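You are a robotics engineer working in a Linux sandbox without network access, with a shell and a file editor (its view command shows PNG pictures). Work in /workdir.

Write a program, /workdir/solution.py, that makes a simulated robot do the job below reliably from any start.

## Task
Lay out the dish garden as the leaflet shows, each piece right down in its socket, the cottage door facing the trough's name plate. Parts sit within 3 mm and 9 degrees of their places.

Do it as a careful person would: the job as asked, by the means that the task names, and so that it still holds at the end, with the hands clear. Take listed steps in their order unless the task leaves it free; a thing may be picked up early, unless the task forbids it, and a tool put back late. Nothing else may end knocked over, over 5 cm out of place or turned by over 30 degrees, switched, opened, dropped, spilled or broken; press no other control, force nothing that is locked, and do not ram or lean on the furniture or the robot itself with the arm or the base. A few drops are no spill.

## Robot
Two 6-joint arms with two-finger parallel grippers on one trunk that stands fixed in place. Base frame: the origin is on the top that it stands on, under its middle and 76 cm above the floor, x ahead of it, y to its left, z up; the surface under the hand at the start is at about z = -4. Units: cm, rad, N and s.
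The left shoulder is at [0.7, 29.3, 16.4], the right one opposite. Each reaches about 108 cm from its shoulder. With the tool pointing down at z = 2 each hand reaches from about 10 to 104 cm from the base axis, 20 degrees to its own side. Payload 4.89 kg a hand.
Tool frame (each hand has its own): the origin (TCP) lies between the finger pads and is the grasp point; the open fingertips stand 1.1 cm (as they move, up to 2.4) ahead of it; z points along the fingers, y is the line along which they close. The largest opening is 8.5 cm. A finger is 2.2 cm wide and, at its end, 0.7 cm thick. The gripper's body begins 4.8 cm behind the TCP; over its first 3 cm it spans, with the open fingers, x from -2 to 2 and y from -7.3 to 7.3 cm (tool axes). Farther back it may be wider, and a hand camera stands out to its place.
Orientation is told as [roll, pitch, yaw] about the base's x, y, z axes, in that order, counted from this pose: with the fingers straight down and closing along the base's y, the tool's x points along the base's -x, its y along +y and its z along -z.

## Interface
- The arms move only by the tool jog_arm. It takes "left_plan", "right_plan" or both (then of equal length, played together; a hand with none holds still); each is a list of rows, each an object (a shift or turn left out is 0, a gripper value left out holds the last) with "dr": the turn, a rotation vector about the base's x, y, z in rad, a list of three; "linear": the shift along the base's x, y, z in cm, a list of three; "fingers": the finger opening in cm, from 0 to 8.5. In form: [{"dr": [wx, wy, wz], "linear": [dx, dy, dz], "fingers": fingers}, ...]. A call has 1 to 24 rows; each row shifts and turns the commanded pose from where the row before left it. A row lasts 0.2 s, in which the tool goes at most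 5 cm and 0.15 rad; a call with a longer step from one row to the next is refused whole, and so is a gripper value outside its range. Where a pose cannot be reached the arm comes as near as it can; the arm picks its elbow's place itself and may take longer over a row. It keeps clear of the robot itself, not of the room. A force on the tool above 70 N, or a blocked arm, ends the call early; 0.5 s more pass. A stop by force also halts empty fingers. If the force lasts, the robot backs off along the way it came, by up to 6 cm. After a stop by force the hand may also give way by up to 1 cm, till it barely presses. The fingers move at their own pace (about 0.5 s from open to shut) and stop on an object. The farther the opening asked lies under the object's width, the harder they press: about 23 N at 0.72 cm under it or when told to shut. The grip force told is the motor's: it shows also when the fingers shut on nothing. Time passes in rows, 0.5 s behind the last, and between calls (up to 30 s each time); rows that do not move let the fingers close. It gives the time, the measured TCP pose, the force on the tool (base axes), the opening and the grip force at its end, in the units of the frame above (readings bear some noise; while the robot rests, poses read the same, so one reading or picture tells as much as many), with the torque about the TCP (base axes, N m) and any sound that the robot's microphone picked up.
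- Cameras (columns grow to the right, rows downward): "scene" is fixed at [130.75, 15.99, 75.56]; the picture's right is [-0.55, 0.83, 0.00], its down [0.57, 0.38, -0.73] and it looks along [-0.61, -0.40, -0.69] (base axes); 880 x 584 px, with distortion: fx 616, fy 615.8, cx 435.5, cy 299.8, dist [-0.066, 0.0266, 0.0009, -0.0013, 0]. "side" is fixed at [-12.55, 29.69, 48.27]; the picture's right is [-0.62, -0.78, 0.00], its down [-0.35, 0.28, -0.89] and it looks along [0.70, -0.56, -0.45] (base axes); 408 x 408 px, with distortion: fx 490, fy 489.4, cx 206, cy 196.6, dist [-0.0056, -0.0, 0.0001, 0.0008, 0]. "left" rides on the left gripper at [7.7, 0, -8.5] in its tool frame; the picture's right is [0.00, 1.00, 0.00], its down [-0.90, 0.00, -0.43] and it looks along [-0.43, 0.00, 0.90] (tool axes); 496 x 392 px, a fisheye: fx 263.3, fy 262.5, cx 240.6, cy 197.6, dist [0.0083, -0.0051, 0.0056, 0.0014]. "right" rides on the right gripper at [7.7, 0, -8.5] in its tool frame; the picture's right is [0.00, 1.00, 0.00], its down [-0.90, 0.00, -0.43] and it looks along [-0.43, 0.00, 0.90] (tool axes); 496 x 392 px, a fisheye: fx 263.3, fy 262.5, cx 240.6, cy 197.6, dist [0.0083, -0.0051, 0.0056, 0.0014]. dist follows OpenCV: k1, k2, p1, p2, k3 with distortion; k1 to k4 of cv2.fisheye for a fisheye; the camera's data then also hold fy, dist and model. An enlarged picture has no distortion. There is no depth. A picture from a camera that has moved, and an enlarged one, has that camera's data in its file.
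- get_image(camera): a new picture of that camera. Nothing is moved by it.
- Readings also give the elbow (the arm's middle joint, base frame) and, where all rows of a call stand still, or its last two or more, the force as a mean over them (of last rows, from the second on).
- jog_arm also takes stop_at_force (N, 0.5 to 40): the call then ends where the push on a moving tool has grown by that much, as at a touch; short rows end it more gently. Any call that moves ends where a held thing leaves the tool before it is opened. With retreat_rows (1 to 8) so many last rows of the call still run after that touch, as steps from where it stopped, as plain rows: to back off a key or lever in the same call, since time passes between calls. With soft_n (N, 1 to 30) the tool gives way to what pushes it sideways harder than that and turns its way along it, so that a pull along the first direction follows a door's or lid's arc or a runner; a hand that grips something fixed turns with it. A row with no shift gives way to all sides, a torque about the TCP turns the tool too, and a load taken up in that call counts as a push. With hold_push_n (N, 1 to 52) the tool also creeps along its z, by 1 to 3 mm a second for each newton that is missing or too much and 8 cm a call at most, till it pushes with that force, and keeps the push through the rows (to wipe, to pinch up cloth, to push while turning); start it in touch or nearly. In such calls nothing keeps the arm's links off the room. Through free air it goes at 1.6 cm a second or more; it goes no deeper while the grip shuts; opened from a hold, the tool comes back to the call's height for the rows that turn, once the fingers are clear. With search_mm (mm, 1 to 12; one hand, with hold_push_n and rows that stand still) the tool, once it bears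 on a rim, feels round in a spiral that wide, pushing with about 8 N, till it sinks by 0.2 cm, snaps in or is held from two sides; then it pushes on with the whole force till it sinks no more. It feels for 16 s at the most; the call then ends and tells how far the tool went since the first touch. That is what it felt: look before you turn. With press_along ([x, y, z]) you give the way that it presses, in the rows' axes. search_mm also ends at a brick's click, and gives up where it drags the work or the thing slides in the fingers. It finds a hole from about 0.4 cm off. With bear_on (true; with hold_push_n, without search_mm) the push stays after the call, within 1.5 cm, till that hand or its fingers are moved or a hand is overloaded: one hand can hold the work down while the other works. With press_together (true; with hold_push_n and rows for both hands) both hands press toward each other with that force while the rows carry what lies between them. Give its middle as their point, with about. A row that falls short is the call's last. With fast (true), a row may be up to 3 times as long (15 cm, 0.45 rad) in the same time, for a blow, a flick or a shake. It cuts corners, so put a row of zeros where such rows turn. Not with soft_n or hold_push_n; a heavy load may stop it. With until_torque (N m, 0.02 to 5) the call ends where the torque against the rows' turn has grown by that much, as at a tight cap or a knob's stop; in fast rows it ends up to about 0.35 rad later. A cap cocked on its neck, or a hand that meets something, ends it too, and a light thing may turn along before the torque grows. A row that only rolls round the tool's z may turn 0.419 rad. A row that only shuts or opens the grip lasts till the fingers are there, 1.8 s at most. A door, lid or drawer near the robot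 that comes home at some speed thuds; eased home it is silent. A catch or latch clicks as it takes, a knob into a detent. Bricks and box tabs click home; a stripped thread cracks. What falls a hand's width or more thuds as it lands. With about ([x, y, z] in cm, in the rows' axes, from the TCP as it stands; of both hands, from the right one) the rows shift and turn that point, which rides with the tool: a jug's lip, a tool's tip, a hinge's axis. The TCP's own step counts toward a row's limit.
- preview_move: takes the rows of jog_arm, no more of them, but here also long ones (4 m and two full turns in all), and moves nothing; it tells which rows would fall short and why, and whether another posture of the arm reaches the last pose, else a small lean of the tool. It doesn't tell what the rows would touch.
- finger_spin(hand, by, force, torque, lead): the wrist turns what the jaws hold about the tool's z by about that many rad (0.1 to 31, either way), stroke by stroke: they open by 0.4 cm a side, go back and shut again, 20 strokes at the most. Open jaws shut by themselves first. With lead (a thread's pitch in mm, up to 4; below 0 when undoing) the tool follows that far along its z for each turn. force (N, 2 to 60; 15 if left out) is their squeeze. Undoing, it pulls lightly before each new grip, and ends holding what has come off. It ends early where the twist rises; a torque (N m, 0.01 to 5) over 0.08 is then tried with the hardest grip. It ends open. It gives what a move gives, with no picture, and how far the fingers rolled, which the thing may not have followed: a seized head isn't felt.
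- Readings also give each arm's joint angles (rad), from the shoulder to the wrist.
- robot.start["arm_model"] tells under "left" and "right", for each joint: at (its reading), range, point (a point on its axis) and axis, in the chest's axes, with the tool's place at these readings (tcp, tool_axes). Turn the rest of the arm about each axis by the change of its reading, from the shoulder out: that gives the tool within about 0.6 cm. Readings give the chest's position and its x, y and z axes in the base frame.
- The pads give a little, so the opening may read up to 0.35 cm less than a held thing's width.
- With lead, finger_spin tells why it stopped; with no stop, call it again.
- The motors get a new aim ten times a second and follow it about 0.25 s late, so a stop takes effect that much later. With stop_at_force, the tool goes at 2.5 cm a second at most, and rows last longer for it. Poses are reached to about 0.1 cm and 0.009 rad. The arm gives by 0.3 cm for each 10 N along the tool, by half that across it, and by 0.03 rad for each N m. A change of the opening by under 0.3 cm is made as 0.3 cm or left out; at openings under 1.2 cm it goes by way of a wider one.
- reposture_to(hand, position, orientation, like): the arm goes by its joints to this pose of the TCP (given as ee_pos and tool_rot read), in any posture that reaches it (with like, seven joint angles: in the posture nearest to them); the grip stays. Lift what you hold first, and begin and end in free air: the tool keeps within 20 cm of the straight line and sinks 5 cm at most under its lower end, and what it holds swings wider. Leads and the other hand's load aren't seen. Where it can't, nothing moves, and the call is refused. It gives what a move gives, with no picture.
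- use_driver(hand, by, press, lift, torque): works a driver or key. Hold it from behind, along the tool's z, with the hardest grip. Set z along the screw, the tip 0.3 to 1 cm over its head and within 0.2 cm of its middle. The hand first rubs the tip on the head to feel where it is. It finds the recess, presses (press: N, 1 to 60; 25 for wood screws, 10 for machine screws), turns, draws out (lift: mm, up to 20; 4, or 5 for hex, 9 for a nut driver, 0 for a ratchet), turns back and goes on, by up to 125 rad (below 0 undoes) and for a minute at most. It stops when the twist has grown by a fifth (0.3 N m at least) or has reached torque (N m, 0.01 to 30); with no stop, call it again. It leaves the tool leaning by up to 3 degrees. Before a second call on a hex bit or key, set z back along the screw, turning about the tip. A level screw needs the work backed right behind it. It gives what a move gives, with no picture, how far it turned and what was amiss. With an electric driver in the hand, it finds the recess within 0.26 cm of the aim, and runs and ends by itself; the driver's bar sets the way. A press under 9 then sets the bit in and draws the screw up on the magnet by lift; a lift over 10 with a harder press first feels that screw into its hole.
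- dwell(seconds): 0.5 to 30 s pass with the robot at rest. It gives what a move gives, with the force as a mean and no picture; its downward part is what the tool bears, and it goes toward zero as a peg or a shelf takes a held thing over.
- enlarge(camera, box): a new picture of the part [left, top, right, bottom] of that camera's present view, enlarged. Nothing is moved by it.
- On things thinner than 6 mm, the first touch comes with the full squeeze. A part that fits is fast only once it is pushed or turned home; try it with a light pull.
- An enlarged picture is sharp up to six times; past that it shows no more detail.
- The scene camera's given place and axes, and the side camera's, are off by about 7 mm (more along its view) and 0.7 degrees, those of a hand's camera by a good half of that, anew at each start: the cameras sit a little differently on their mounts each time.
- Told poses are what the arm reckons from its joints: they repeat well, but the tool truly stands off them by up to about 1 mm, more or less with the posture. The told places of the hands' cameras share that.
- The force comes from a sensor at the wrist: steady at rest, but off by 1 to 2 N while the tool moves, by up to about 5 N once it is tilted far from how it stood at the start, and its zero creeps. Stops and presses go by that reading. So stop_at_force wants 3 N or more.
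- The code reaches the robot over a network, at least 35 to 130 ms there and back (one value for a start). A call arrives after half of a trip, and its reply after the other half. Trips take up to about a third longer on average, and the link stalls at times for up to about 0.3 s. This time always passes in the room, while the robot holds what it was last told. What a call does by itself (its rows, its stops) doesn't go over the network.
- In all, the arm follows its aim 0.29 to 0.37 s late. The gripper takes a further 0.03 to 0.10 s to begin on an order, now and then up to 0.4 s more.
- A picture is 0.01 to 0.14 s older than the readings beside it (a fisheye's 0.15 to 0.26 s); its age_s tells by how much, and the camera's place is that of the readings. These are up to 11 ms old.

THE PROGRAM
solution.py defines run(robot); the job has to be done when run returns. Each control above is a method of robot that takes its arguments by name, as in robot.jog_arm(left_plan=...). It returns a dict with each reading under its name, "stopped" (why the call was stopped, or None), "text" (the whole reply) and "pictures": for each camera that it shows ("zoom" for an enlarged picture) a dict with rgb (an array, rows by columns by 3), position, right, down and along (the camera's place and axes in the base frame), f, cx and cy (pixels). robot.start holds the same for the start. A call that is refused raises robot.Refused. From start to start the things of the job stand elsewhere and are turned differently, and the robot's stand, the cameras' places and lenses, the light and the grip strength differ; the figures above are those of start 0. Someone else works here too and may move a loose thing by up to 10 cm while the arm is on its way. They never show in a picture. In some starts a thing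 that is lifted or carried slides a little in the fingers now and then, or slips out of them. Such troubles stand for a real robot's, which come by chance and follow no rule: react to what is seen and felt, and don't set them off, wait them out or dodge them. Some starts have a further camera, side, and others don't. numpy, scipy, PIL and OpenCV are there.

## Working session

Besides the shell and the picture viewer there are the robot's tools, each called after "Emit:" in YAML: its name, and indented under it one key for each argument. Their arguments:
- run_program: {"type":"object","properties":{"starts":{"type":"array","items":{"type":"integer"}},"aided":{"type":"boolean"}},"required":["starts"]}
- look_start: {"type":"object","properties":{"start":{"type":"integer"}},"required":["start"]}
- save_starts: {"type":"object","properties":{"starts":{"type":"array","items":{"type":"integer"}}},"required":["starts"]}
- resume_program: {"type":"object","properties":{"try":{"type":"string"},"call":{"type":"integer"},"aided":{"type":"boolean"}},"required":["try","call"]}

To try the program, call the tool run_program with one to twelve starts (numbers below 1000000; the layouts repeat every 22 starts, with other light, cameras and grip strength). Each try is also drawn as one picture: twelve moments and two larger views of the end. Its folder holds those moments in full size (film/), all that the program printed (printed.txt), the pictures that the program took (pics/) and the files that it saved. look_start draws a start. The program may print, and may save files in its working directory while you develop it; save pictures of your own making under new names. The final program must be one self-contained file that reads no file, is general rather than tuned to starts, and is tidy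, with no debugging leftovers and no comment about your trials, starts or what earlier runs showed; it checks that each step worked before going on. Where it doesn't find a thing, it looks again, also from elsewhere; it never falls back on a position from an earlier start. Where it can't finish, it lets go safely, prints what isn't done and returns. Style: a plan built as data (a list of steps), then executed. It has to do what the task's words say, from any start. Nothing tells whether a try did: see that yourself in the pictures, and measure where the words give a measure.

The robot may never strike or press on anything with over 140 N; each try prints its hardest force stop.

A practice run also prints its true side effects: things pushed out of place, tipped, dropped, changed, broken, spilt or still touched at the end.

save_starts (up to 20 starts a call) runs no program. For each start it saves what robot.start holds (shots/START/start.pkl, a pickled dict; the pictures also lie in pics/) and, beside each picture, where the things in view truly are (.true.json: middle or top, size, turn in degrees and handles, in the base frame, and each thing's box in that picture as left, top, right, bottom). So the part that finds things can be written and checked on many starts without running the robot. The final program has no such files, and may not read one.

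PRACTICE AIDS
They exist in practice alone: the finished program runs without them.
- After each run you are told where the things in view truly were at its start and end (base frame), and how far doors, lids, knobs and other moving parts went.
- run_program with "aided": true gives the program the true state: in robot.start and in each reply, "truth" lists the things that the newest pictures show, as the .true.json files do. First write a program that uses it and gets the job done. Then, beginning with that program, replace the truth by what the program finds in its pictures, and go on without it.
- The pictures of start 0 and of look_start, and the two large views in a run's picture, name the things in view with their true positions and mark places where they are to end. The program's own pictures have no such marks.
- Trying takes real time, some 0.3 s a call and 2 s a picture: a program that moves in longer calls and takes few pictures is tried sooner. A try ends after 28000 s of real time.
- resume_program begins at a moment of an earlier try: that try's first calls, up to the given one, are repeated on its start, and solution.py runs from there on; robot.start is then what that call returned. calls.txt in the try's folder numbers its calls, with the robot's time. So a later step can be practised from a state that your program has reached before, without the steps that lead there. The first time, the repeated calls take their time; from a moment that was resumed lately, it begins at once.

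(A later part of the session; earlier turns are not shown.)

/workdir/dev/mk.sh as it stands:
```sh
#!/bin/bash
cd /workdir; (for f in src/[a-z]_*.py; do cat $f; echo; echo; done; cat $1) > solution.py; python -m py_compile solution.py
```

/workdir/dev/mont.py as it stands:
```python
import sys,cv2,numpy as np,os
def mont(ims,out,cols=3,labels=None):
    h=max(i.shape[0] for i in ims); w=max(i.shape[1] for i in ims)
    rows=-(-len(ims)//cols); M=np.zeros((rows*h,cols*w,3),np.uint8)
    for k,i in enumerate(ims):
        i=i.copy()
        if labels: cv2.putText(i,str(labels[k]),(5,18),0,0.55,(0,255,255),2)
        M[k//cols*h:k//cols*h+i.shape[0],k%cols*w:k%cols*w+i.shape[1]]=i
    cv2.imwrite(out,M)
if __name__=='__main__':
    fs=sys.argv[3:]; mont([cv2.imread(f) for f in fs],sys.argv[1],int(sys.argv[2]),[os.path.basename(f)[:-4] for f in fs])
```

View /workdir/start0/pics/000_scene.png

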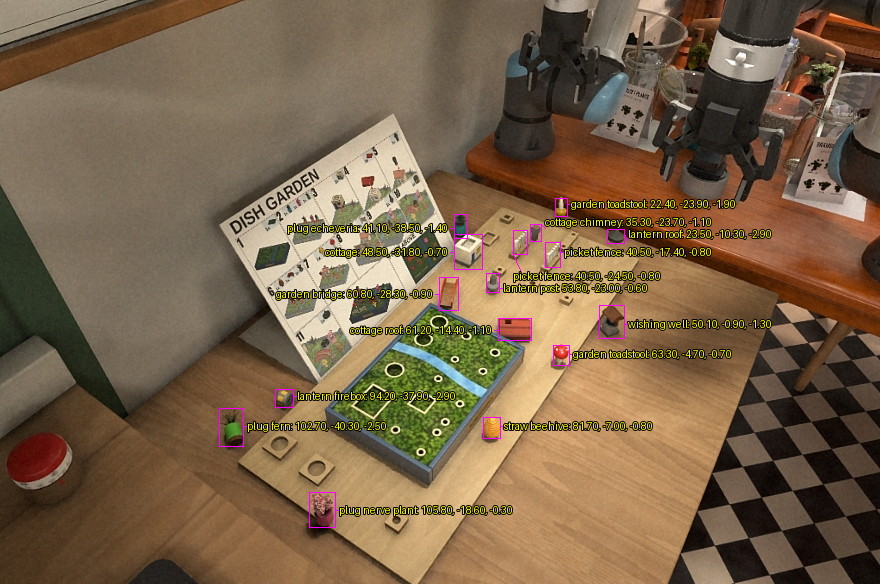

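```bash
cd /workdir && cat dev/lib.py dev/exp2.py dev/show.sh dev/stack.py dev/t22.py; ls runs runs/013* | head -40; ls dev
```

```text
import glob,os,sys
os.environ.setdefault('OPENBLAS_NUM_THREADS','1')
for _f in sorted(glob.glob('/workdir/src/[a-z]_*.py')): exec(compile(open(_f).read(),_f,'exec'))
import pickle,json,time
sys.path.insert(0,'/workdir/dev')
from mont import mont
np.set_printoptions(precision=2,suppress=True,linewidth=160)
def start(i): return pickle.load(open(f'/workdir/shots/{i}/start.pkl','rb'))
def truth(i):
    T={}
    for f in glob.glob(f'/workdir/shots/{i}/pics/000_*.true.json'):
        for th in json.load(open(f))['things']: T[(th['name'],tuple(th['centre']))]=th
    return list(T.values())
def stand(i):
    f=[t['centre'] for t in truth(i) if t['name']=='picket fence']; f=np.mean(f,0); return np.round(f[:2]-[40.5,-20.95])
def logs(runs=(0,17,3,21,14,5),tag='012'):
    out=[]
    for i in runs:
        for e in pickle.load(open(f'/workdir/runs/{tag}_start{i}/log.pkl','rb')): e['start']=i; out.append(e)
    return out
def draw(view,items,scale=1,reach=None):
    im=cv2.resize(view.rgb[...,::-1],None,fx=scale,fy=scale,interpolation=cv2.INTER_AREA if scale<1 else cv2.INTER_CUBIC).copy()
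    for sh,fr in items:
        e=visible_edges(sh,fr,view,0.08)
        for p in e.pixels: cv2.circle(im,tuple(np.round(((p+.5)*scale-.5)*8).astype(int)),6,(0,255,0),-1,cv2.LINE_AA,3)
    return im
TNAME={'plug echeveria':'echeveria','plug nerve plant':'nerve plant','plug fern':'fern','cottage':'cottage','cottage roof':'cottage roof','cottage chimney':'chimney','straw beehive':'beehive','garden bridge':'bridge','wishing well':'well','red':'red toadstool','yellow':'yellow toadstool','picket fence':'fence','lantern post':'lantern post','lantern firebox':'firebox','lantern roof':'lantern roof'}

O=np.array([79.8,-19.275,0])
def undist(cam,p,zoom=1):
    K=np.array([[p['f'],0,p['cx']-.5],[0,p.get('fy',p['f']),p['cy']-.5],[0,0,1]]); K2=K.copy(); K2[1,1]=K[0,0]
    im=cv2.undistort(np.ascontiguousarray(p['rgb']),K,np.array(p['dist'],float),None,K2); q=dict(p); q['rgb']=im; return View.of(cam,q)
def blockers_of(state,cam):
    out=[]
    for h in SIDES:
        T=pose(state[h+'_ee_pos'],Rotation.from_euler('xyz',state[h+'_tool_rot']).as_matrix()@TOOL_DOWN)
        out+=arm_blockers(h,np.delete(state[h+'_joint angles'],2),T,state[h+'_opening'],h==cam)
    return out
def kname(t): return TNAME.get(t['name'],'toadstool')
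def new_pieces(): return [Piece(k) for k in KINDS.values()]+[Piece(KINDS['fence'])]
def compare(p,T):
    """error of piece against the truth list"""
    if p.frame is None: return None
    c=[t for t in T if kname(t)==p.kind.name or (kname(t)=='toadstool' and 'toadstool' in p.kind.name)]
    t=min(c,key=lambda t:np.linalg.norm(t['centre']-p.middle)); mid=carry(p.frame,[0,0,t['size'][2]/2])
    dy=(yaw_of(p.frame)/DEG-t['yaw']-180); per=360/max(p.kind.repeats,1); dy=(dy+per/2)%per-per/2 if p.kind.repeats and t['tilt']<30 else 0
    return mid-t['centre'],tilt_of(p.frame)/DEG,t['tilt'],dy
def logviews(i,cal):
    T,c=cal[i]; cams={n:Camera(n,.2 if n=='scene' else .06,*c[n]) for n in c}; L=logs([i])
    for e in L: e['view']=View.of(cams[e['cam']],e['pic'],blockers_of(e['state'],e['cam'])+[(s,T) for s in SCREENS])
    return T,L
def note(*a,**k): pass


def note(*a, **k): pass
def run(robot):
    np.set_printoptions(precision=2, suppress=True)
    out = open('out.txt', 'w')
    g = Gardener(robot); rig = g.rig; sp = g.space
    sp.trough[:] = pose([79.8, -19.275, 0])
    g.go(RESTS['left']); g.side = 'right'; g.unfold()
    def to(q):
        q0 = sp.postures['right']
        n = 2 + int(joint_distance(q0, q) / 2)
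        tools = tool_at('right', np.linspace(q0, q, n)[1:])
        batch = [rig.tool('right'), *tools, tools[-1]]
        rows = [{"linear": (b[:3, 3] - a[:3, 3]).tolist(), "dr": turn_of(b[:3, :3] @ a[:3, :3].T).tolist()} for a, b in zip(batch, batch[1:])]
        rig.take(robot.jog_arm(right_plan=rows))
        return {k: v for k, v in rig.reading.items() if 'leant' in k or 'reach' in k or 'sound' in k}
    for tilt, op in ((0, 3.0), (45, 3.0), (-40, 4.6), (20, 0.6)):
        R = spin(-tilt * DEG * Y) @ TOOL_DOWN
        t = pose([70, 8, 12], R)
        g.go(joints_for('right', t)[0][0], op)
        b = hand_balls(op); low = (carry(t, b[:, :3])[:, 2] - b[:, 3]).min()
        rig.glide('right', shifted(t, (-3.2 - low) * Z))
        rig.feel('right', shifted(t, (-5 - low) * Z), 0.1, 4)
        t2 = rig.tool('right'); b = hand_balls(rig.opening('right'))
        print('touch', tilt, op, rig.opening('right'), (carry(t2, b[:, :3])[:, 2] - b[:, 3]).min(), rig.reading['right_force'], file=out, flush=True)
        rig.glide('right', t)
    for q0 in ([0.14, 1.58, 0.14, 2.75, 1.99, -1.66], [0.14, 1.45, 0.35, 2.4, 2.0, -1.66]):
        q0 = np.array(q0)
        g.go(q0)
        for pan in np.r_[0.1, 0.085, np.arange(0.075, -0.02, -0.004)]:
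            hit = to(np.r_[pan, q0[1:]])
            c, r = arm_balls('right', sp.postures['right'])
            gap = (distance_to(placed([FURNITURE['leaflet']], sp.trough), c[0], 30.) - r)
            print(round(pan, 3), hit, rig.reading['stopped'], sp.postures['right'], gap.min().round(2), gap.argmin(), file=out, flush=True)
            if any('leant' in k for k in hit) or rig.reading['stopped'] or gap.min() < -2.2:
                robot.enlarge(camera='scene', box=[100, 100, 500, 400])
                break
        to(q0)
    robot.enlarge(camera='scene', box=[100, 100, 500, 400])
#!/bin/bash
grep -E '^ *[0-9]+ t|^   !|Trace|Error|File' $1/out.txt | sed -e 's/stopped in row \([0-9]*\) (\(left\|right\) hand): the force on the tool changed.*/F\1/' -e 's/| TRUE err/|/' -e 's/  */ /g' -e 's/; the commanded pose.*//' | cut -c1-${2:-200}
import sys,cv2,numpy as np,glob
out,run=sys.argv[1:3]
ims=[]
for n in sys.argv[3:]:
    f=glob.glob(f'/workdir/runs/{run}/n{int(n):03d}_*.jpg')[0]
    im=cv2.imread(f); cv2.putText(im,f.split('/')[-1][:-4],(5,20),0,0.6,(255,255,255),2); ims.append(im)
w=max(i.shape[1] for i in ims)
im=np.vstack([np.pad(i,((0,0),(0,w-i.shape[1]),(0,0))) for i in ims])
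s=min(1,1500/max(im.shape[:2]))
cv2.imwrite('/workdir/v/'+out,cv2.resize(im,None,fx=s,fy=s,interpolation=cv2.INTER_AREA))
exec(open('/workdir/dev/lib.py').read())
PL=[('echeveria',None,(-10.8,-5.6,-1.0)),('nerve plant',None,(-6,-5.5,-1.0)),('fern',None,(2,-5.5,-1.0)),('cottage',None,(8.7,-4.5,-.45)),('cottage roof',None,(8.7,-4.5,3.05)),('chimney',None,(7.5,-4.5,4.35)),
('beehive',None,(-10.6,0,-.57)),('bridge',None,(-2.8,1.2,-.8)),('well',None,(4.7,1.7,-.3)),('yellow toadstool',None,(-5.6,6.2,-.55)),('red toadstool',None,(11,1.4,-.55)),('fence',None,(3.8,6.6,-.9)),('fence',None,(10,6.6,-.9)),('lantern post',None,(-10.1,5.8,-.6)),('firebox',None,(-10.1,5.8,3.0)),('lantern roof',None,(-10.1,5.8,4.8))]
rng=np.random.default_rng(0)
def true_pieces(i):
    T=truth(i); T=T if len([t for t in T if 'leaflet' not in t['name']])==16 else T+truth(i+22); T=[t for t in T if 'leaflet' not in t['name']]; out=[]; used=[]
    for name,_,at in PL:
        t=next(t for t in T if (kname(t)==name or kname(t)=='toadstool' and 'toad' in name) and not any(t is u for u in used)); used.append(t)
        k=KINDS[name]; R=spin((t['yaw']+180)*DEG*Z)
        if t['tilt']>3: R=spin(rng.uniform(0,7)*Z)@spin(t['tilt']*DEG*(X if k.repeats else Y))
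        f=pose(t['centre']-R@[0,0,t['size'][2]/2],R)
        if t['tilt']>3:
            tr=pose(O+[*stand(i),0]); P=carry(f,k.body.corners); f=shifted(f,(ground_under(tr,P)-P[:,2]).max()*Z)
        out.append(Piece(k,f,t['tilt']<=3))
    return out
if __name__=='__main__':
  res=[]
  for i in map(int,sys.argv[1:]):
    tr=pose(O+[*stand(i),0]); sp=Space(tr); P=true_pieces(i)
    sp.postures={'left':joints_for('left',pose([45,40,22],spin(-.5*Z)@TOOL_DOWN))[0][0],'right':ELBOW_GATE[-1].copy()}
    print('layout',i)
    for p,(name,_,at) in zip(P,PL):
        for hop in range(4):
            t0=time.time(); pl=Planner(sp,p.kind,[o for o in P if o is not p]); m=pl.best(p.frame,tr@pose(at))
            if not m.side: print('   NONE',name,p.middle-tr[:3,3],round(tilt_of(p.frame)/DEG)); break
            put=m.put; goal=m.put@inv(m.take)@p.frame; staged=m.purpose!='seat'
            print(f"  {name:17s} at {(p.middle-tr[:3,3]).round(0)} tilt {tilt_of(p.frame)/DEG:3.0f} {m.side:5s} w{m.pinch.width} cost {m.cost:.1f} tilts {angle_between(m.take[:3,2],-Z)/DEG:.0f}/{angle_between(put[:3,2],-Z)/DEG:.0f} {'STAGED %s %s %.0f'%(m.purpose,(goal[:3,3]-tr[:3,3]).round(0),tilt_of(goal)/DEG) if staged else ''} room {sp.link_room(m.side,m.postures).min():.1f} {time.time()-t0:.1f}s")
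            res.append((i,name,m)); sp.postures[m.side]=m.postures[2]; p.frame=goal
            if not staged: break
        p.frame=tr@pose(at); sp.tall+=[s for s in placed(p.kind.bulk,p.frame) if s.frame[2,3]+s.half[2]>3.6]
  pickle.dump([(i,n,tuple(m[:2])+(m.postures,)) for i,n,m in res],open(f'/workdir/dev/moves_{sys.argv[1]}.pkl','wb'))
runs:
003_start0
004_start0
005_start0
005_start5
005_start8
006_start0
006_start17
007_start0
008_start17
009_start0
010_start0
011_start0
012_start0
012_start14
012_start17
012_start21
012_start3
012_start5
013_start1
013_start6
014_start6
015_start6

runs/013_start1:
calls.txt
film
film.png
n020_confirm.jpg
n020_confirm.pkl
n023_sight.jpg
n023_sight.pkl
n027_check.jpg
n027_check.pkl
n029_confirm.jpg
n029_confirm.pkl
n030_study.jpg
n030_study.pkl
n032_confirm.jpg
n032_confirm.pkl
base.py
boot.py
cal0.pkl
cal0.py
cal1.pkl
cal2.pkl
cal3.pkl
col0.pkl
col0.py
col1.py
col2.pkl
col2.py
collect.py
dims.pkl
exp1.py
exp2.py
fitdims.py
fitroom.py
fits.pkl
fittrough.py
fittrough2.py
lib.py
mk.sh
models.py
mont.py
moves_0.pkl
moves_11.pkl
o1.txt
o2.txt
p1.py
rests.pkl
rig0.py
show.py
show.sh
show2.py
solution_collect.py
stack.py
t1.py
t10.py
t11.py
t12.py
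t13.py
t14.py
t15.py
t16.py
t17.py
t18.py
t19.py
t2.py
t20.py
t21.py
t22.py
t23.py
t24.py
t25.py
t26.py
t27.py
t3.py
t30.py
t31.py
t4.py
t5.py
t6.py
t7.py
t8.py
t9.py
tail.py
```

```bash
cd /workdir && dev/show.sh runs/013_start1 190 | grep -v found | head -150
```

```text
 1 t18 c11 trough [ 74.73 -24.27 0. ] -0.00 [array([ 0.2 , -0.03, 0.17]), array([0., 0., 0.]), array([-0. , -0.13, -0.22]), array([0., 0., 0.])] 
 2 t56 c24 trough [ 74.8 -24.23 0. ] 0.00 [array([0.24, 0.01, 0.12]), array([-0.11, -0.08, 0.5 ]), array([ 0.02, -0.12, -0.35]), array([0., 0., 0.])] 
 19 t106 c42 move echeveria left seat w2.40 cost 1.9 tilts 10/10 cam low tip-foot [-0.37 -0.37 2.18] 
 20 t117 c47 confirm echeveria q 0.94 foot [-55.49 13.78 -4. ] tilt 0.0 yaw -0 S | [ 0.01 0.15 -0. ] tilt 0 yaw -61.0 foot -4.0
 21 t117 c47 move echeveria left seat w2.40 cost 1.5 tilts 10/10 cam low tip-foot [-0.45 -0.26 2.18] 
 22 t126 c51 gripped 2.88 2.40 
 23 t137 c57 sight echeveria q 0.84 foot [-11.02 -5.72 1.47] tilt 1.3 yaw 121 in hand [-0.23 -0.19 -0.01] 1.50 base [-0. -0.17 -0.02] | [-0.17 -0.11 -0.03] tilt 0 yaw 59.0 foot 1.5
 24 t143 c60 touch [0.05 0.02 0.41] [0.5, -0.4, 0.4] F16
 25 t145 c61 touch [0.07 0.01 0.41] [1.0, -0.8, 1.1] F6
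 26 t147 c62 touch [ 0.08 -0. 0.4 ] [0.6, -0.7, 1.0] F6
 27 t150 c66 check echeveria q 0.92 foot [-10.79 -5.8 -0.62] tilt 0.3 yaw 120 off [ 0. -0.2 0.38] | [-0.18 -0.14 -0.02] tilt 0 yaw 58.0 foot -0.6
 28 t150 c66 move nerve plant right seat w2.40 cost 2.4 tilts 30/30 cam low tip-foot [ 0.23 -0.23 2.33] 
 29 t170 c73 confirm nerve plant q 0.58 foot [ 29.92 -17.18 -3.94] tilt 0.3 yaw -9 | [0.01 0.28 0.01] tilt 0 yaw -125.0 foot -4.0
 30 t192 c81 study nerve plant q 0.61 foot [ 29.88 -17.73 -3.97] tilt 19.1 yaw 98 | [ 0.01 0.54 -0.16] tilt 0 yaw -125.0 foot -4.0
 31 t192 c81 move nerve plant right seat w2.40 cost 2.4 tilts 43/30 cam low tip-foot [-0.2 -0.25 2.33] 
 32 t199 c84 confirm nerve plant q 0.63 foot [ 29.93 -17.67 -3.97] tilt 18.4 yaw 98 0.61 0.28 | [ 0.05 0.58 -0.15] tilt 0 yaw -125.0 foot -4.0
 33 t199 c84 move nerve plant right seat w2.40 cost 2.4 tilts 42/30 cam low tip-foot [-0.2 -0.25 2.33] 
 34 t207 c88 gripped 3.12 2.40 
 35 t220 c95 sight nerve plant q 0.61 foot [-5.63 -5.5 1.69] tilt 5.2 yaw -22 in hand [0.34 0.05 0.14] 5.40 base [-0.01 -0.02 0. ] | [0.16 0.2 0.13] tilt 14 yaw 122.0 foot 1.0
 36 t225 c98 touch [0.06 0.03 1.68] [0.0, -0.6, 0.2] F5
 ! 99 stopped in row 3 (right hand): it sank and bears again, or is held from two sides
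 37 t235 c99 search [-0.09 -0.07 0.59] [-0.4, 0.2, 0.5] clock: 235.4
 38 t237 c100 touch [-0.07 -0.05 0.59] [-0.3, -0.1, -0.6] F5
 39 t238 c101 touch [-0.09 -0.03 0.6 ] [-0.4, -0.6, -0.7] F4
 40 t241 c105 check nerve plant q 0.92 foot [-5.87 -5.87 -0.29] tilt 7.5 yaw -24 off [ 0.13 -0.37 0.71] | [ 0.15 -0.06 0.14] tilt 13 yaw 124.0 foot -0.9
 41 t241 c105 move fern right seat w2.40 cost 1.5 tilts 20/20 cam low tip-foot [ 0.11 -0.41 2.26] 
 42 t247 c108 confirm fern q 0.93 foot [ 8.32 13.58 -2.8 ] tilt 0.0 yaw 1 S | [-0.08 0.05 0.05] tilt 0 yaw 139.0 foot -2.8
 43 t247 c108 move fern right seat w2.40 cost 1.4 tilts 20/20 cam low tip-foot [ 0.11 -0.41 2.26] 
 44 t256 c112 gripped 3.32 2.40 
 45 t265 c118 sight fern q 0.88 foot [ 2.25 -5.64 1.57] tilt 3.0 yaw -62 in hand [ 0.27 -0.14 0.07] 3.27 base [ 0.18 -0.13 -0.01] | [0.01 0.09 0.02] tilt 5 yaw 79.0 foot 1.4
 46 t270 c121 touch [0.08 0.03 1.23] [-0.4, 0.6, -0.5] F8
 ! 122 stopped in row 3 (right hand): it sank and bears again, or is held from two sides
 47 t279 c122 search [-0.51 0.07 0.42] [-0.3, -0.5, -0.3] clock: 278.9
 48 t280 c123 touch [-0.48 0.07 0.41] [-0.7, -1.2, 0.1] F5
 49 t282 c124 touch [-0.45 0.05 0.39] [-0.8, -0.8, 0.1] F5
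 50 t285 c128 check fern q 0.95 foot [ 2.14 -5.7 -0.62] tilt 1.6 yaw -60 off [ 0.14 -0.2 0.38] | [0.02 0.1 0.03] tilt 0 yaw 79.0 foot -0.6
 51 t285 c128 move cottage right seat w3.60 cost 2.1 tilts 10/10 cam low tip-foot [0.1 0. 1.71] 
 52 t296 c132 confirm cottage q 0.72 foot [-37.89 -20.14 -4. ] tilt 0.2 yaw -50 S | [ 0.01 0.04 -0. ] tilt 0 yaw 130.0 foot -4.0
 53 t296 c132 move cottage right seat w3.60 cost 1.7 tilts 10/10 cam low tip-foot [0.1 0. 1.71] 
 54 t305 c136 gripped 2.60 3.60 
 55 t305 c136 SETBACK cottage the fingers closed on nothing clock: 305.2
 56 t313 c143 study cottage q 0.00 
 58 t337 c150 study cottage q 0.66 foot [-45.89 -24.25 -4.02] tilt 0.3 yaw -51 S | [ 0.01 0.03 -0.02] tilt 0 yaw 129.0 foot -4.0
 59 t337 c150 move cottage right seat w4.60 cost 1.4 tilts 30/30 cam low tip-foot [-0. -0.79 2.07] 
 60 t346 c153 confirm cottage q 0.75 foot [-45.89 -24.26 -3.99] tilt 0.2 yaw -51 S | [0.01 0.01 0.01] tilt 0 yaw 129.0 foot -4.0
 61 t346 c153 move cottage right seat w4.60 cost 1.3 tilts 30/30 cam low tip-foot [-0. -0.79 2.07] 
 62 t355 c157 gripped 4.60 4.60 
 63 t370 c164 sight cottage q 0.75 foot [ 8.72 -4.55 1.48] tilt 0.1 yaw -1 in hand [ 0.07 -0.05 0.01] 0.49 base [ 0.17 -0.09 -0. ] | [ 0.02 0.01 -0.02] tilt 0 yaw 180.0 foot 1.5
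 64 t376 c167 touch [ 0.01 -0.04 0.26] [0.7, -0.2, -1.0] F12
 65 t378 c168 touch [ 0.03 -0.02 0.26] [0.9, -0.3, -0.8] F5
 66 t380 c169 touch [ 0.04 -0.01 0.26] [0.9, 0.0, -0.8] F5
 67 t383 c173 check cottage q 0.81 foot [ 8.91 -4.63 -0.22] tilt 0.6 yaw 0 off [ 0.21 -0.14 0.23] | [ 0.02 0.06 -0.02] tilt 0 yaw -180.0 foot -0.2
 68 t383 c173 move cottage roof right seat w5.40 cost 1.5 tilts 30/30 cam low tip-foot [ 0. -0.28 1.02] 
 69 t387 c176 confirm cottage roof q 0.89 foot [-24.83 12.35 -2.82] tilt 0.1 yaw -44 S | [-0.03 0.02 -0.07] tilt 0 yaw 136.0 foot -2.8
 70 t387 c176 move cottage roof right seat w5.40 cost 1.4 tilts 30/30 cam low tip-foot [ 0. -0.28 1.02] 
 71 t396 c180 gripped 5.40 5.40 
 72 t404 c186 sight cottage roof q 0.85 foot [ 8.87 -4.62 4.93] tilt 0.5 yaw 0 in hand [-0.02 0. 0.05] 0.53 base [ 0.03 -0.01 0.04] | [ 0.09 0.04 -0.02] tilt 1 yaw 180.0 foot 4.9
 73 t410 c189 touch [ 0.1 -0.03 0.03] [0.8, -0.2, 0.1] F11
 74 t412 c190 touch [0.1 0.01 0.03] [0.7, -0.1, -0.3] F6
 75 t414 c191 touch [0.09 0.01 0.03] [0.9, -0.1, -0.2] F5
 76 t417 c195 check cottage roof q 0.92 foot [ 8.97 -4.57 3.35] tilt 0.1 yaw -1 off [0.05 0.03 0.07] | [-0.03 0.1 -0. ] tilt 0 yaw 180.0 foot 3.3
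 77 t429 c201 study chimney q 0.47 foot [-33.27 -16.71 -2.48] tilt 103.7 yaw 128 | [ -8.82 -23.07 -1.79] tilt 0 yaw -129.0 foot -2.8
 79 t442 c208 study chimney q 0.45 foot [-10.06 -16.41 -3.05] tilt 67.5 yaw 173 | [ 11.17 -22.88 -1.3 ] tilt 0 yaw -129.0 foot -2.8
 81 t455 c215 study chimney q 0.40 foot [-27.17 -16.6 -2.59] tilt 104.1 yaw 134 | [ -2.73 -23.03 -1.9 ] tilt 0 yaw -129.0 foot -2.8
 83 t470 c222 study chimney q 0.00 
 84 t470 c222 SETBACK chimney it is nowhere in sight clock: 470.5
 86 t510 c236 study chimney q 0.45 foot [ 2.26 -16.38 -3.6 ] tilt 57.2 yaw -145 | [ 23.64 -22.85 -1.58] tilt 0 yaw -129.0 foot -2.8
 88 t522 c243 study chimney q 0.35 foot [-18.89 -16.77 -4. ] tilt 0.0 yaw 15 S | [ 3.91 -23.1 -1.2 ] tilt 0 yaw -129.0 foot -2.8
 90 t541 c253 study chimney q 0.26 foot [-50.15 -13.87 -2.39] tilt 91.0 yaw -111 | [-28.9 -19.5 -1.32] tilt 0 yaw -129.0 foot -2.8
 92 t546 c255 move chimney right seat w1.40 cost 5.9 tilts 60/60 cam low tip-foot [0.05 0. 3.42] 
 93 t566 c261 confirm chimney q 0.42 foot [-58.43 -30.1 -4. ] tilt 0.0 yaw 85 S | [-35.62 -36.43 -1.2 ] tilt 0 yaw -129.0 foot -2.8
 94 t576 c266 study chimney q 0.29 foot [-60.1 -31.2 -1.25] tilt 50.2 yaw -51 | [-37.41 -38.83 0.94] tilt 0 yaw -129.0 foot -2.8
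 96 t627 c287 study chimney q 0.45 foot [-16.47 -16.32 -1.56] tilt 118.5 yaw 27 | [ 4.85 -22.9 -1.27] tilt 0 yaw -129.0 foot -2.8
 98 t656 c299 study chimney q 0.56 foot [ -9.3 -16.19 -2.39] tilt 74.7 yaw 59 | [ 15.14 -22.7 -0.84] tilt 0 yaw -129.0 foot -2.8
 99 t656 c299 SETBACK chimney no hand can take it where it lies clock: 655.6
100 t679 c308 study chimney q 0.45 foot [-10.27 -16.36 -2.95] tilt 81.6 yaw 82 | [ 14.21 -22.83 -1.6 ] tilt 0 yaw -129.0 foot -2.8
102 t696 c318 study chimney q 0.62 foot [-22.76 6.39 -2.78] tilt 0.0 yaw 51 S | [0.04 0.05 0.02] tilt 0 yaw -129.0 foot -2.8
103 t696 c318 move chimney right seat w1.40 cost 2.0 tilts 30/30 cam low tip-foot [-0. -0.64 2.78] 
104 t699 c321 confirm chimney q 0.67 foot [-22.79 6.35 -2.8 ] tilt 0.0 yaw 50 S | [0.01 0.02 0. ] tilt 0 yaw -129.0 foot -2.8
105 t699 c321 move chimney right seat w1.40 cost 2.0 tilts 30/30 cam low tip-foot [-0. -0.64 2.78] 
106 t708 c325 gripped 1.40 1.40 
107 t716 c331 sight chimney q 0.76 foot [ 7.81 -4.6 7.62] tilt 0.4 yaw -0 in hand [ 0.05 -0. 0.03] 0.57 base [ 0.01 0. -0. ] | [-0. 0.07 0.02] tilt 1 yaw -179.0 foot 7.6
108 t724 c334 touch [0.03 0.04 0.37] [0.6, -0.8, -1.4] F21
109 t726 c335 touch [0.03 0.05 0.37] [0.6, -0.8, -1.3] F5
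110 t727 c336 touch [0.03 0.07 0.37] [1.0, -0.2, -1.6] F6
111 t730 c340 check chimney q 0.83 foot [ 7.8 -4.47 5.03] tilt 0.1 yaw 1 off [0.03 0.09 0.38] | [0. 0.1 0.03] tilt 0 yaw -179.0 foot 5.0
112 t730 c340 move beehive right stage w2.60 cost 4.4 tilts 30/30 cam low tip-foot [ 0.27 -0. 1.09] 
113 t744 c345 confirm beehive q 0.71 foot [29.85 7.6 -4. ] tilt 0.0 yaw 7 S | [-0.05 0.17 0.05] tilt 0 yaw -50.0 foot -4.0
114 t744 c345 move beehive right stage w2.60 cost 4.3 tilts 30/30 cam low tip-foot [0.27 0.07 1.09] 
115 t753 c349 gripped 2.56 2.60 
116 t774 c357 move beehive left seat w2.60 cost 2.1 tilts 0/0 cam low tip-foot [ 0.42 -0.42 1.57] 
117 t783 c361 confirm beehive q 0.94 foot [-14.03 24.82 -4. ] tilt 0.0 yaw 5 S | [-0.03 -0.11 0.05] tilt 0 yaw 93.0 foot -4.0
118 t783 c361 move beehive left seat w2.60 cost 1.8 tilts 0/0 cam low tip-foot [-0.16 0.58 1.57] 
119 t793 c365 gripped 2.48 2.60 
120 t805 c371 sight beehive q 0.83 foot [-10.56 -0.09 1.46] tilt 1.2 yaw -60 in hand [-0.02 -0.06 -0.05] 0.97 base [ 0.03 -0.08 0. ] | [-0.02 -0.01 0.01] tilt 2 yaw 28.0 foot 1.5
121 t810 c374 touch [-0.01 -0.01 1.1 ] [1.3, 0.8, 2.1] F6
 ! 375 stopped in row 3 (left hand): it sank and bears again, or is held from two sides
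122 t815 c375 search [ 0.03 -0.21 -0.08] [1.4, 0.7, 2.5] clock: 814.8
123 t816 c376 touch [ 0.04 -0.2 -0.07] [1.6, 1.1, 2.1] F5
124 t818 c377 touch [ 0.04 -0.2 -0.08] [0.9, 0.3, 1.8] F6
125 t821 c381 check beehive q 0.97 foot [-10.52 -0.34 -0.58] tilt 0.5 yaw -60 off [ 0.08 -0.33 -0.01] | [-0. -0.06 -0.03] tilt 0 yaw 28.0 foot -0.6
126 t821 c381 move bridge left seat w2.42 cost 1.3 tilts 10/10 cam low tip-foot [-0.16 0. 2.01] 
127 t825 c384 confirm bridge q 0.82 foot [-45.07 -9.37 -2.8 ] tilt 0.1 yaw 72 S | [-0.06 -0.1 -0. ] tilt 0 yaw 72.0 foot -2.8
128 t825 c384 move bridge left seat w2.42 cost 1.2 tilts 10/10 cam low tip-foot [-0.16 0. 2.01] 
129 t834 c388 gripped 2.44 2.42 
130 t845 c394 sight bridge q 0.57 foot [-2.89 1.09 1.54] tilt 1.0 yaw 180 in hand [-0.1 -0.1 0.01] 0.84 base [ 0.19 -0.3 -0.05] | [ 0.02 -0.07 0.04] tilt 1 yaw -180.0 foot 1.5
131 t852 c397 touch [0.02 0.01 0.24] [0.4, 0.2, 1.6] F16
132 t854 c398 touch [ 0.04 -0.03 0.24] [0.6, 0.9, 1.3] F6
133 t855 c399 touch [ 0.03 -0.03 0.24] [0.7, 0.7, 1.4] F6
134 t858 c403 check bridge q 0.70 foot [-2.64 0.88 -0.55] tilt 0.1 yaw -180 off [ 0.16 -0.32 0.25] | [-0.04 -0.05 0.05] tilt 0 yaw -180.0 foot -0.6
135 t858 c403 move well left seat w3.00 cost 0.9 tilts 30/30 cam low tip-foot [-0. 0.45 3.57] 
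136 t864 c406 confirm well q 0.83 foot [-20.27 -8.9 -2.8 ] tilt 0.1 yaw -2 S | [-0.07 -0.13 -0.05] tilt 0 yaw -2.0 foot -2.8
137 t864 c406 move well left seat w3.00 cost 0.8 tilts 30/30 cam low tip-foot [-0. -0.45 3.57] 
138 t872 c410 gripped 3.00 3.00 
139 t882 c416 sight well q 0.74 foot [4.59 1.76 1.6 ] tilt 0.6 yaw 0 in hand [-0.03 0.02 0.02] 0.25 base [ 0.05 -0.35 -0.05] | [-0.09 -0.15 -0.05] tilt 1 yaw 0.0 foot 1.6
140 t888 c419 touch [ 0.04 -0.01 0.15] [-0.1, 0.1, 1.4] F12
141 t890 c420 touch [ 0.02 -0.02 0.15] [0.7, -0.6, 0.8] F7
142 t892 c421 touch [ 0.03 -0.01 0.15] [0.4, -0.4, 0.9] F6
143 t896 c425 check well q 0.75 foot [ 4.77 1.38 -0.2 ] tilt 0.3 yaw -0 off [ 0.07 -0.32 0.1 ] | [-0.11 -0.15 -0.05] tilt 0 yaw 0.0 foot -0.2
144 t896 c425 move yellow toadstool left seat w2.50 cost 0.4 tilts 20/20 cam low tip-foot [-0.31 0. 2.2 ] 
145 t900 c428 confirm yellow toadstool q 0.85 foot [-1.93 14.86 -2.79] tilt 0.1 yaw -11 S | [-0.13 -0.08 0.01] tilt 0 yaw -10.0 foot -2.8
146 t900 c428 move yellow toadstool left seat w2.50 cost 0.3 tilts 20/20 cam low tip-foot [-0.22 -0.22 2.2 ] 
147 t908 c432 gripped 2.48 2.50 
148 t916 c438 sight yellow toadstool q 0.73 foot [-5.54 6.2 1.51] tilt 0.9 yaw -0 in hand [ 0.05 -0.01 -0.02] 1.08 base [ 0.05 -0.29 0.02] | [-0.17 -0.15 0.01] tilt 1 yaw 1.0 foot 1.5
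149 t922 c441 touch [ 0. -0.05 -0.05] [0.3, 0.1, 1.8] F16
150 t924 c442 touch [ 0. -0.05 -0.05] [0.3, 0.1, 1.9] F5
151 t926 c443 touch [ 0. -0.05 -0.05] [0.2, 0.0, 2.0] F6
152 t929 c447 check yellow toadstool q 0.80 foot [-5.51 5.92 -0.46] tilt 0.2 yaw -0 off [ 0.1 -0.27 0.09] | [-0. -0. 0.14] tilt 0 yaw 1.0 foot -0.6
153 t929 c447 move red toadstool right seat w2.50 cost 1.0 tilts 30/30 cam low tip-foot [-0.07 -0.27 2.57] 
154 t948 c453 confirm red toadstool q 0.85 foot [-45.2 13.3 -2.79] tilt 0.0 yaw 9 S | [-0. -0.03 0.01] tilt 0 yaw 146.0 foot -2.8
155 t948 c453 move red toadstool right seat w2.50 cost 0.8 tilts 30/30 cam low tip-foot [-0.14 -0.24 2.57] 
156 t956 c457 gripped 2.44 2.50 
157 t968 c463 sight red toadstool q 0.63 foot [10.99 1.58 1.48] tilt 0.3 yaw 30 in hand [0.05 0.07 0.05] 0.50 base [ 0.11 -0.05 -0. ] | [-0.01 0.13 0.08] tilt 0 yaw 167.0 foot 1.4
158 t974 c466 touch [0.02 0.02 0.04] [1.5, -0.5, -0.7] F15
159 t976 c467 touch [0.02 0.04 0.04] [1.6, -0.3, -0.9] F5
160 t978 c468 touch [0.02 0.05 0.04] [1.8, -0.5, -0.6] F5
161 t981 c472 check red toadstool q 0.78 foot [11.12 1.43 -0.38] tilt 0.5 yaw 30 off [0.12 0.02 0.17] | [0.03 0.11 0.22] tilt 0 yaw 167.0 foot -0.6
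162 t981 c472 move fence left seat w4.60 cost 1.6 tilts 30/30 cam low tip-foot [ 0. -0.32 2.65] 
163 t992 c476 confirm fence q 0.77 foot [-39.32 -5.42 -2.8 ] tilt 0.0 yaw 0 S | [-0.02 -0.15 -0. ] tilt 0 yaw -180.0 foot -2.8
164 t992 c476 move fence left seat w4.60 cost 1.1 tilts 30/30 cam low tip-foot [ 0. -0.32 2.65] 
165 t1000 c480 gripped 4.60 4.60 
166 t1010 c486 sight fence q 0.67 foot [3.72 6.52 1.45] tilt 1.2 yaw -0 in hand [-0.02 -0.04 0. ] 0.96 base [ 0.03 -0.26 0. ] | [-0.08 -0.17 0.05] tilt 0 yaw 180.0 foot 1.4
167 t1015 c489 touch [ 0.05 -0.03 1.4 ] [0.4, 0.5, 1.3] F7
 ! 490 stopped in row 3 (left hand): it sank and bears again, or is held from two sides
168 t1022 c490 search [-0.02 -0.37 0.19] [0.0, 1.2, 1.4] clock: 1022.0
169 t1024 c491 touch [ 0.03 -0.35 0.18] [0.0, 0.8, 1.0] F6
170 t1026 c492 touch [ 0.02 -0.33 0.18] [0.4, 0.2, 1.1] F6
171 t1029 c496 check fence q 0.83 foot [ 3.81 6.28 -0.62] tilt 0.5 yaw 0 off [ 0.02 -0.33 0.28] | [-0.08 -0.14 -0.02] tilt 0 yaw -180.0 foot -0.6
172 t1029 c496 move fence right seat w0.44 cost 1.6 tilts 0/0 cam low tip-foot [ 0. -0. 2.05] 
173 t1044 c501 confirm fence q 0.71 foot [-39.27 1.85 -2.8 ] tilt 0.0 yaw 0 S | [0.03 0.02 0. ] tilt 0 yaw -180.0 foot -2.8
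```

```bash
cd /workdir && python - <<'E'
s=open('dev/exp2.py').read()
a=s.index("    for tilt, op in"); b=s.index("    for q0 in")
open('dev/exp2.py','w').write(s[:a]+s[b:])
E
dev/mk.sh dev/exp2.py; cat dev/t25.py
```

```text
exec(open('/workdir/dev/lib.py').read())
for i in range(40):
    for t in truth(i):
        if t['name'] not in TNAME and 'toad' not in t['name']: print(i,t,np.array(t['centre'])-O-[*stand(i),0])
s=start(0)
for j in s['arm_model']['right']['joints'] if isinstance(s['arm_model']['right'],dict) and 'joints' in s['arm_model']['right'] else [s['arm_model']['right']]: print(j)
CAPS=(chain([0,0,-10,6],[0,0,2,6],3),
 np.vstack([chain([0,3.8,0,6],[0,15.8,0,6],4),chain([0,13.8,0,5],[0,13.8,40,5],14)]),
 np.vstack([chain([0,2.7,0,5.5],[0,14.7,0,5.5],4),chain([0,.7,1,3.8],[0,.7,39,3.8],16),chain([0,-1.3,39.2,4],[0,12.7,39.2,4],6)]),
 np.vstack([chain([-1,0,0,4],[11,0,0,4],5)]),chain([0,0,-26.2,4],[0,0,-14.2,4],6))
A=tool_attitudes([np.pi/2,-np.pi/2,0.4,np.pi-.4],np.arange(5,76,2.5)*DEG,np.arange(-130,60,4)*DEG)
def room(tr,q,B):
    fr=link_frames(q); c=np.concatenate([carry(f,b[:,:3]) for f,b in zip(fr,B)],1); r=np.concatenate([b[:,3] for b in B])
    return (distance_to(placed(FURNITURE.values(),tr),c[:,3:],12)-r[3:]).min(1)
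for i in range(22):
    tr=pose(O+[*stand(i),0])
    for t in truth(i):
        p=np.array(t['centre'])-tr[:3,3]
        if p[0]>10 and p[1]<-5 or p[0]>27:
            P=np.array(t['centre']); P[2]=max(t['foot_top_z'][0],-4)+1.6 if t['tilt']<20 else P[2]
            tools=pose(P-1.9*A[:,:,2],A); q,ok=joints_for('right',tools); ok&=joints_for('right',shifted(tools,5*Z))[1]
            if not ok.any(): print(i,t['name'],p,'unreachable'); continue
            a,b=room(tr,q[ok],LINK_BALLS),room(tr,q[ok],CAPS); k=a.argmax(); z=A[ok][k][:,2]
            if a.max()<3: print(i,stand(i),t['name'],t['tilt'],p,f'model {a.max():.1f} capsules {b.max():.1f} tilt {np.arccos(-z[2])/DEG:.0f} heading {np.arctan2(z[1],z[0])/DEG:.0f}',q[ok][k])
```

Emit:
run_program:
  starts: [6]
  aided: true

```text
start 6: the program ran to its end; ended at 53 s after 37 calls; force stops 0; side effects: garden board is still touched; garden trough is still touched; picture: runs/016_start6/film.png
truly, at the start (base frame, cm): cottage middle [47.2, -29.6, -0.7], turned -144.0 degrees; cottage roof middle [39.1, -37.7, -2.3], turned 2.0 degrees; cottage chimney middle [58.4, -21.1, -1.1], turned 57.0 degrees; plug fern middle [104.6, -16.2, 0.1], turned 62.0 degrees; garden toadstool middle [58.3, -13.4, -0.7], turned -104.0 degrees; picket fence middle [40.5, -24.5, -0.8], turned 180.0 degrees; wishing well middle [25.7, -26.8, -1.3], turned 117.0 degrees; plug nerve plant middle [92.1, -39.5, -1.5], turned -48.0 degrees; lantern post middle [55.9, -1.1, -1.8], turned -114.0 degrees; picket fence middle [40.5, -17.4, -0.8], turned 180.0 degrees; garden bridge middle [25.9, -6.9, -2.1], turned 104.0 degrees; lantern firebox middle [109.3, -34.1, -2.8], turned 4.0 degrees; garden toadstool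 middle [76.6, -0.4, -1.9], turned 46.0 degrees; plug echeveria middle [36.8, -5.3, -0.2], turned 23.0 degrees; lantern roof middle [50.0, -13.0, -1.7], turned -131.0 degrees; straw beehive middle [72.8, -5.2, -0.8], turned -57.0 degrees
truly, at the end (base frame, cm): cottage middle [51.7, -13.4, -0.7], turned -162.0 degrees; cottage roof middle [39.1, -38.0, -2.3], turned -2.0 degrees; cottage chimney middle [64.9, -8.8, -1.1], turned 39.0 degrees; plug fern middle [110.4, -18.6, 0.1], turned 44.0 degrees; garden toadstool middle [66.4, -2.3, -1.8], turned -162.0 degrees; picket fence middle [46.8, -6.7, -0.8], turned 162.0 degrees; wishing well middle [25.7, -26.8, -1.3], turned 117.0 degrees; plug nerve plant middle [91.7, -40.6, -1.5], turned -46.0 degrees; lantern post middle [58.3, 14.5, -3.0], turned -164.0 degrees; picket fence middle [49.0, 0.1, -0.8], turned 162.0 degrees; garden bridge middle [25.9, -6.9, -2.1], turned 104.0 degrees; lantern firebox middle [110.1, -34.8, -2.8], turned 19.0 degrees; garden toadstool middle [84.0, 6.1, -3.0], turned -29.0 degrees; plug echeveria middle [49.1, 12.8, -0.2], turned 5.0 degrees; lantern roof middle [59.4, 1.4, -1.7], turned -149.0 degrees; straw beehive middle [77.6, 2.0, -1.6], turned -120.0 degrees
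```

```bash
cd /workdir && cat runs/016_start6/out.txt; tail -30 runs/016_start6/calls.txt | cut -c1-220
```

```text
0.1 {} None [ 0.1   1.6   0.09  2.73  2.   -1.66] 2.3 27
0.085 {} None [ 0.08  1.57  0.16  2.75  1.98 -1.66] 1.19 27
0.075 {} None [ 0.07  1.57  0.16  2.76  1.99 -1.65] 0.43 27
0.071 {} None [ 0.07  1.58  0.14  2.76  1.99 -1.67] 0.21 27
0.067 {} None [ 0.07  1.58  0.13  2.75  1.99 -1.67] -0.1 27
0.063 {} None [ 0.06  1.58  0.14  2.75  1.99 -1.66] -0.31 27
0.059 {} None [ 0.06  1.58  0.13  2.74  1.99 -1.65] -0.64 27
0.055 {} None [ 0.05  1.58  0.14  2.75  1.99 -1.67] -1.01 27
0.051 {} None [ 0.05  1.57  0.16  2.76  1.99 -1.66] -1.19 27
0.047 {} None [ 0.05  1.59  0.12  2.74  1.99 -1.65] -1.44 27
0.043 {'the right forearm leant on something, up to 6 N': ''} None [ 0.04  1.57  0.15  2.76  1.99 -1.66] -1.74 27
0.1 {} None [ 0.1   1.45  0.36  2.39  2.   -1.66] 3.47 27
0.085 {} None [ 0.09  1.45  0.35  2.39  2.   -1.65] 2.51 27
0.075 {} None [ 0.08  1.45  0.35  2.4   2.   -1.66] 1.8 27
0.071 {} None [ 0.07  1.45  0.36  2.4   2.   -1.66] 1.35 27
0.067 {} None [ 0.07  1.45  0.34  2.39  2.   -1.65] 1.52 27
0.063 {} None [ 0.07  1.45  0.35  2.39  2.   -1.64] 1.24 27
0.059 {} None [ 0.07  1.45  0.34  2.38  2.   -1.63] 1.28 27
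0.055 {} None [ 0.05  1.46  0.34  2.42  2.   -1.68] -0.59 27
0.051 {} None [ 0.04  1.46  0.35  2.42  2.   -1.68] -0.74 27
0.047 {} None [ 0.04  1.46  0.34  2.41  2.   -1.67] -0.65 27
0.043 {} None [ 0.04  1.46  0.34  2.4   2.   -1.65] -0.68 27
0.039 {} None [ 0.04  1.44  0.37  2.41  2.   -1.65] -0.66 27
0.035 {} None [ 0.04  1.45  0.35  2.39  2.   -1.65] -1.05 27
0.031 {} None [ 0.04  1.45  0.34  2.38  2.   -1.65] -1.03 27
0.027 {} None [ 0.03  1.45  0.35  2.4   2.   -1.66] -1.61 27
0.023 {} None [ 0.02  1.45  0.34  2.39  2.   -1.66] -1.84 27
0.019 {'the right forearm leant on something, up to 15 N': ''} None [ 0.01  1.45  0.36  2.41  2.   -1.68] -2.65 27
8 21.4 s jog_arm
9 22.4 s jog_arm
10 23.5 s jog_arm
11 24.6 s jog_arm
12 25.7 s jog_arm
13 26.8 s jog_arm
14 27.9 s jog_arm
15 27.9 s enlarge
16 29.6 s jog_arm
17 32.1 s jog_arm
18 33.4 s jog_arm
19 34.5 s jog_arm
20 35.5 s jog_arm
21 36.6 s jog_arm
22 37.7 s jog_arm
23 38.8 s jog_arm
24 39.9 s jog_arm
25 41.0 s jog_arm
26 42.0 s jog_arm
27 43.1 s jog_arm
28 44.2 s jog_arm
29 45.3 s jog_arm
30 46.4 s jog_arm
31 47.6 s jog_arm
32 48.7 s jog_arm
33 49.7 s jog_arm
34 50.8 s jog_arm
35 50.9 s enlarge
36 52.8 s jog_arm
37 52.9 s enlarge
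```

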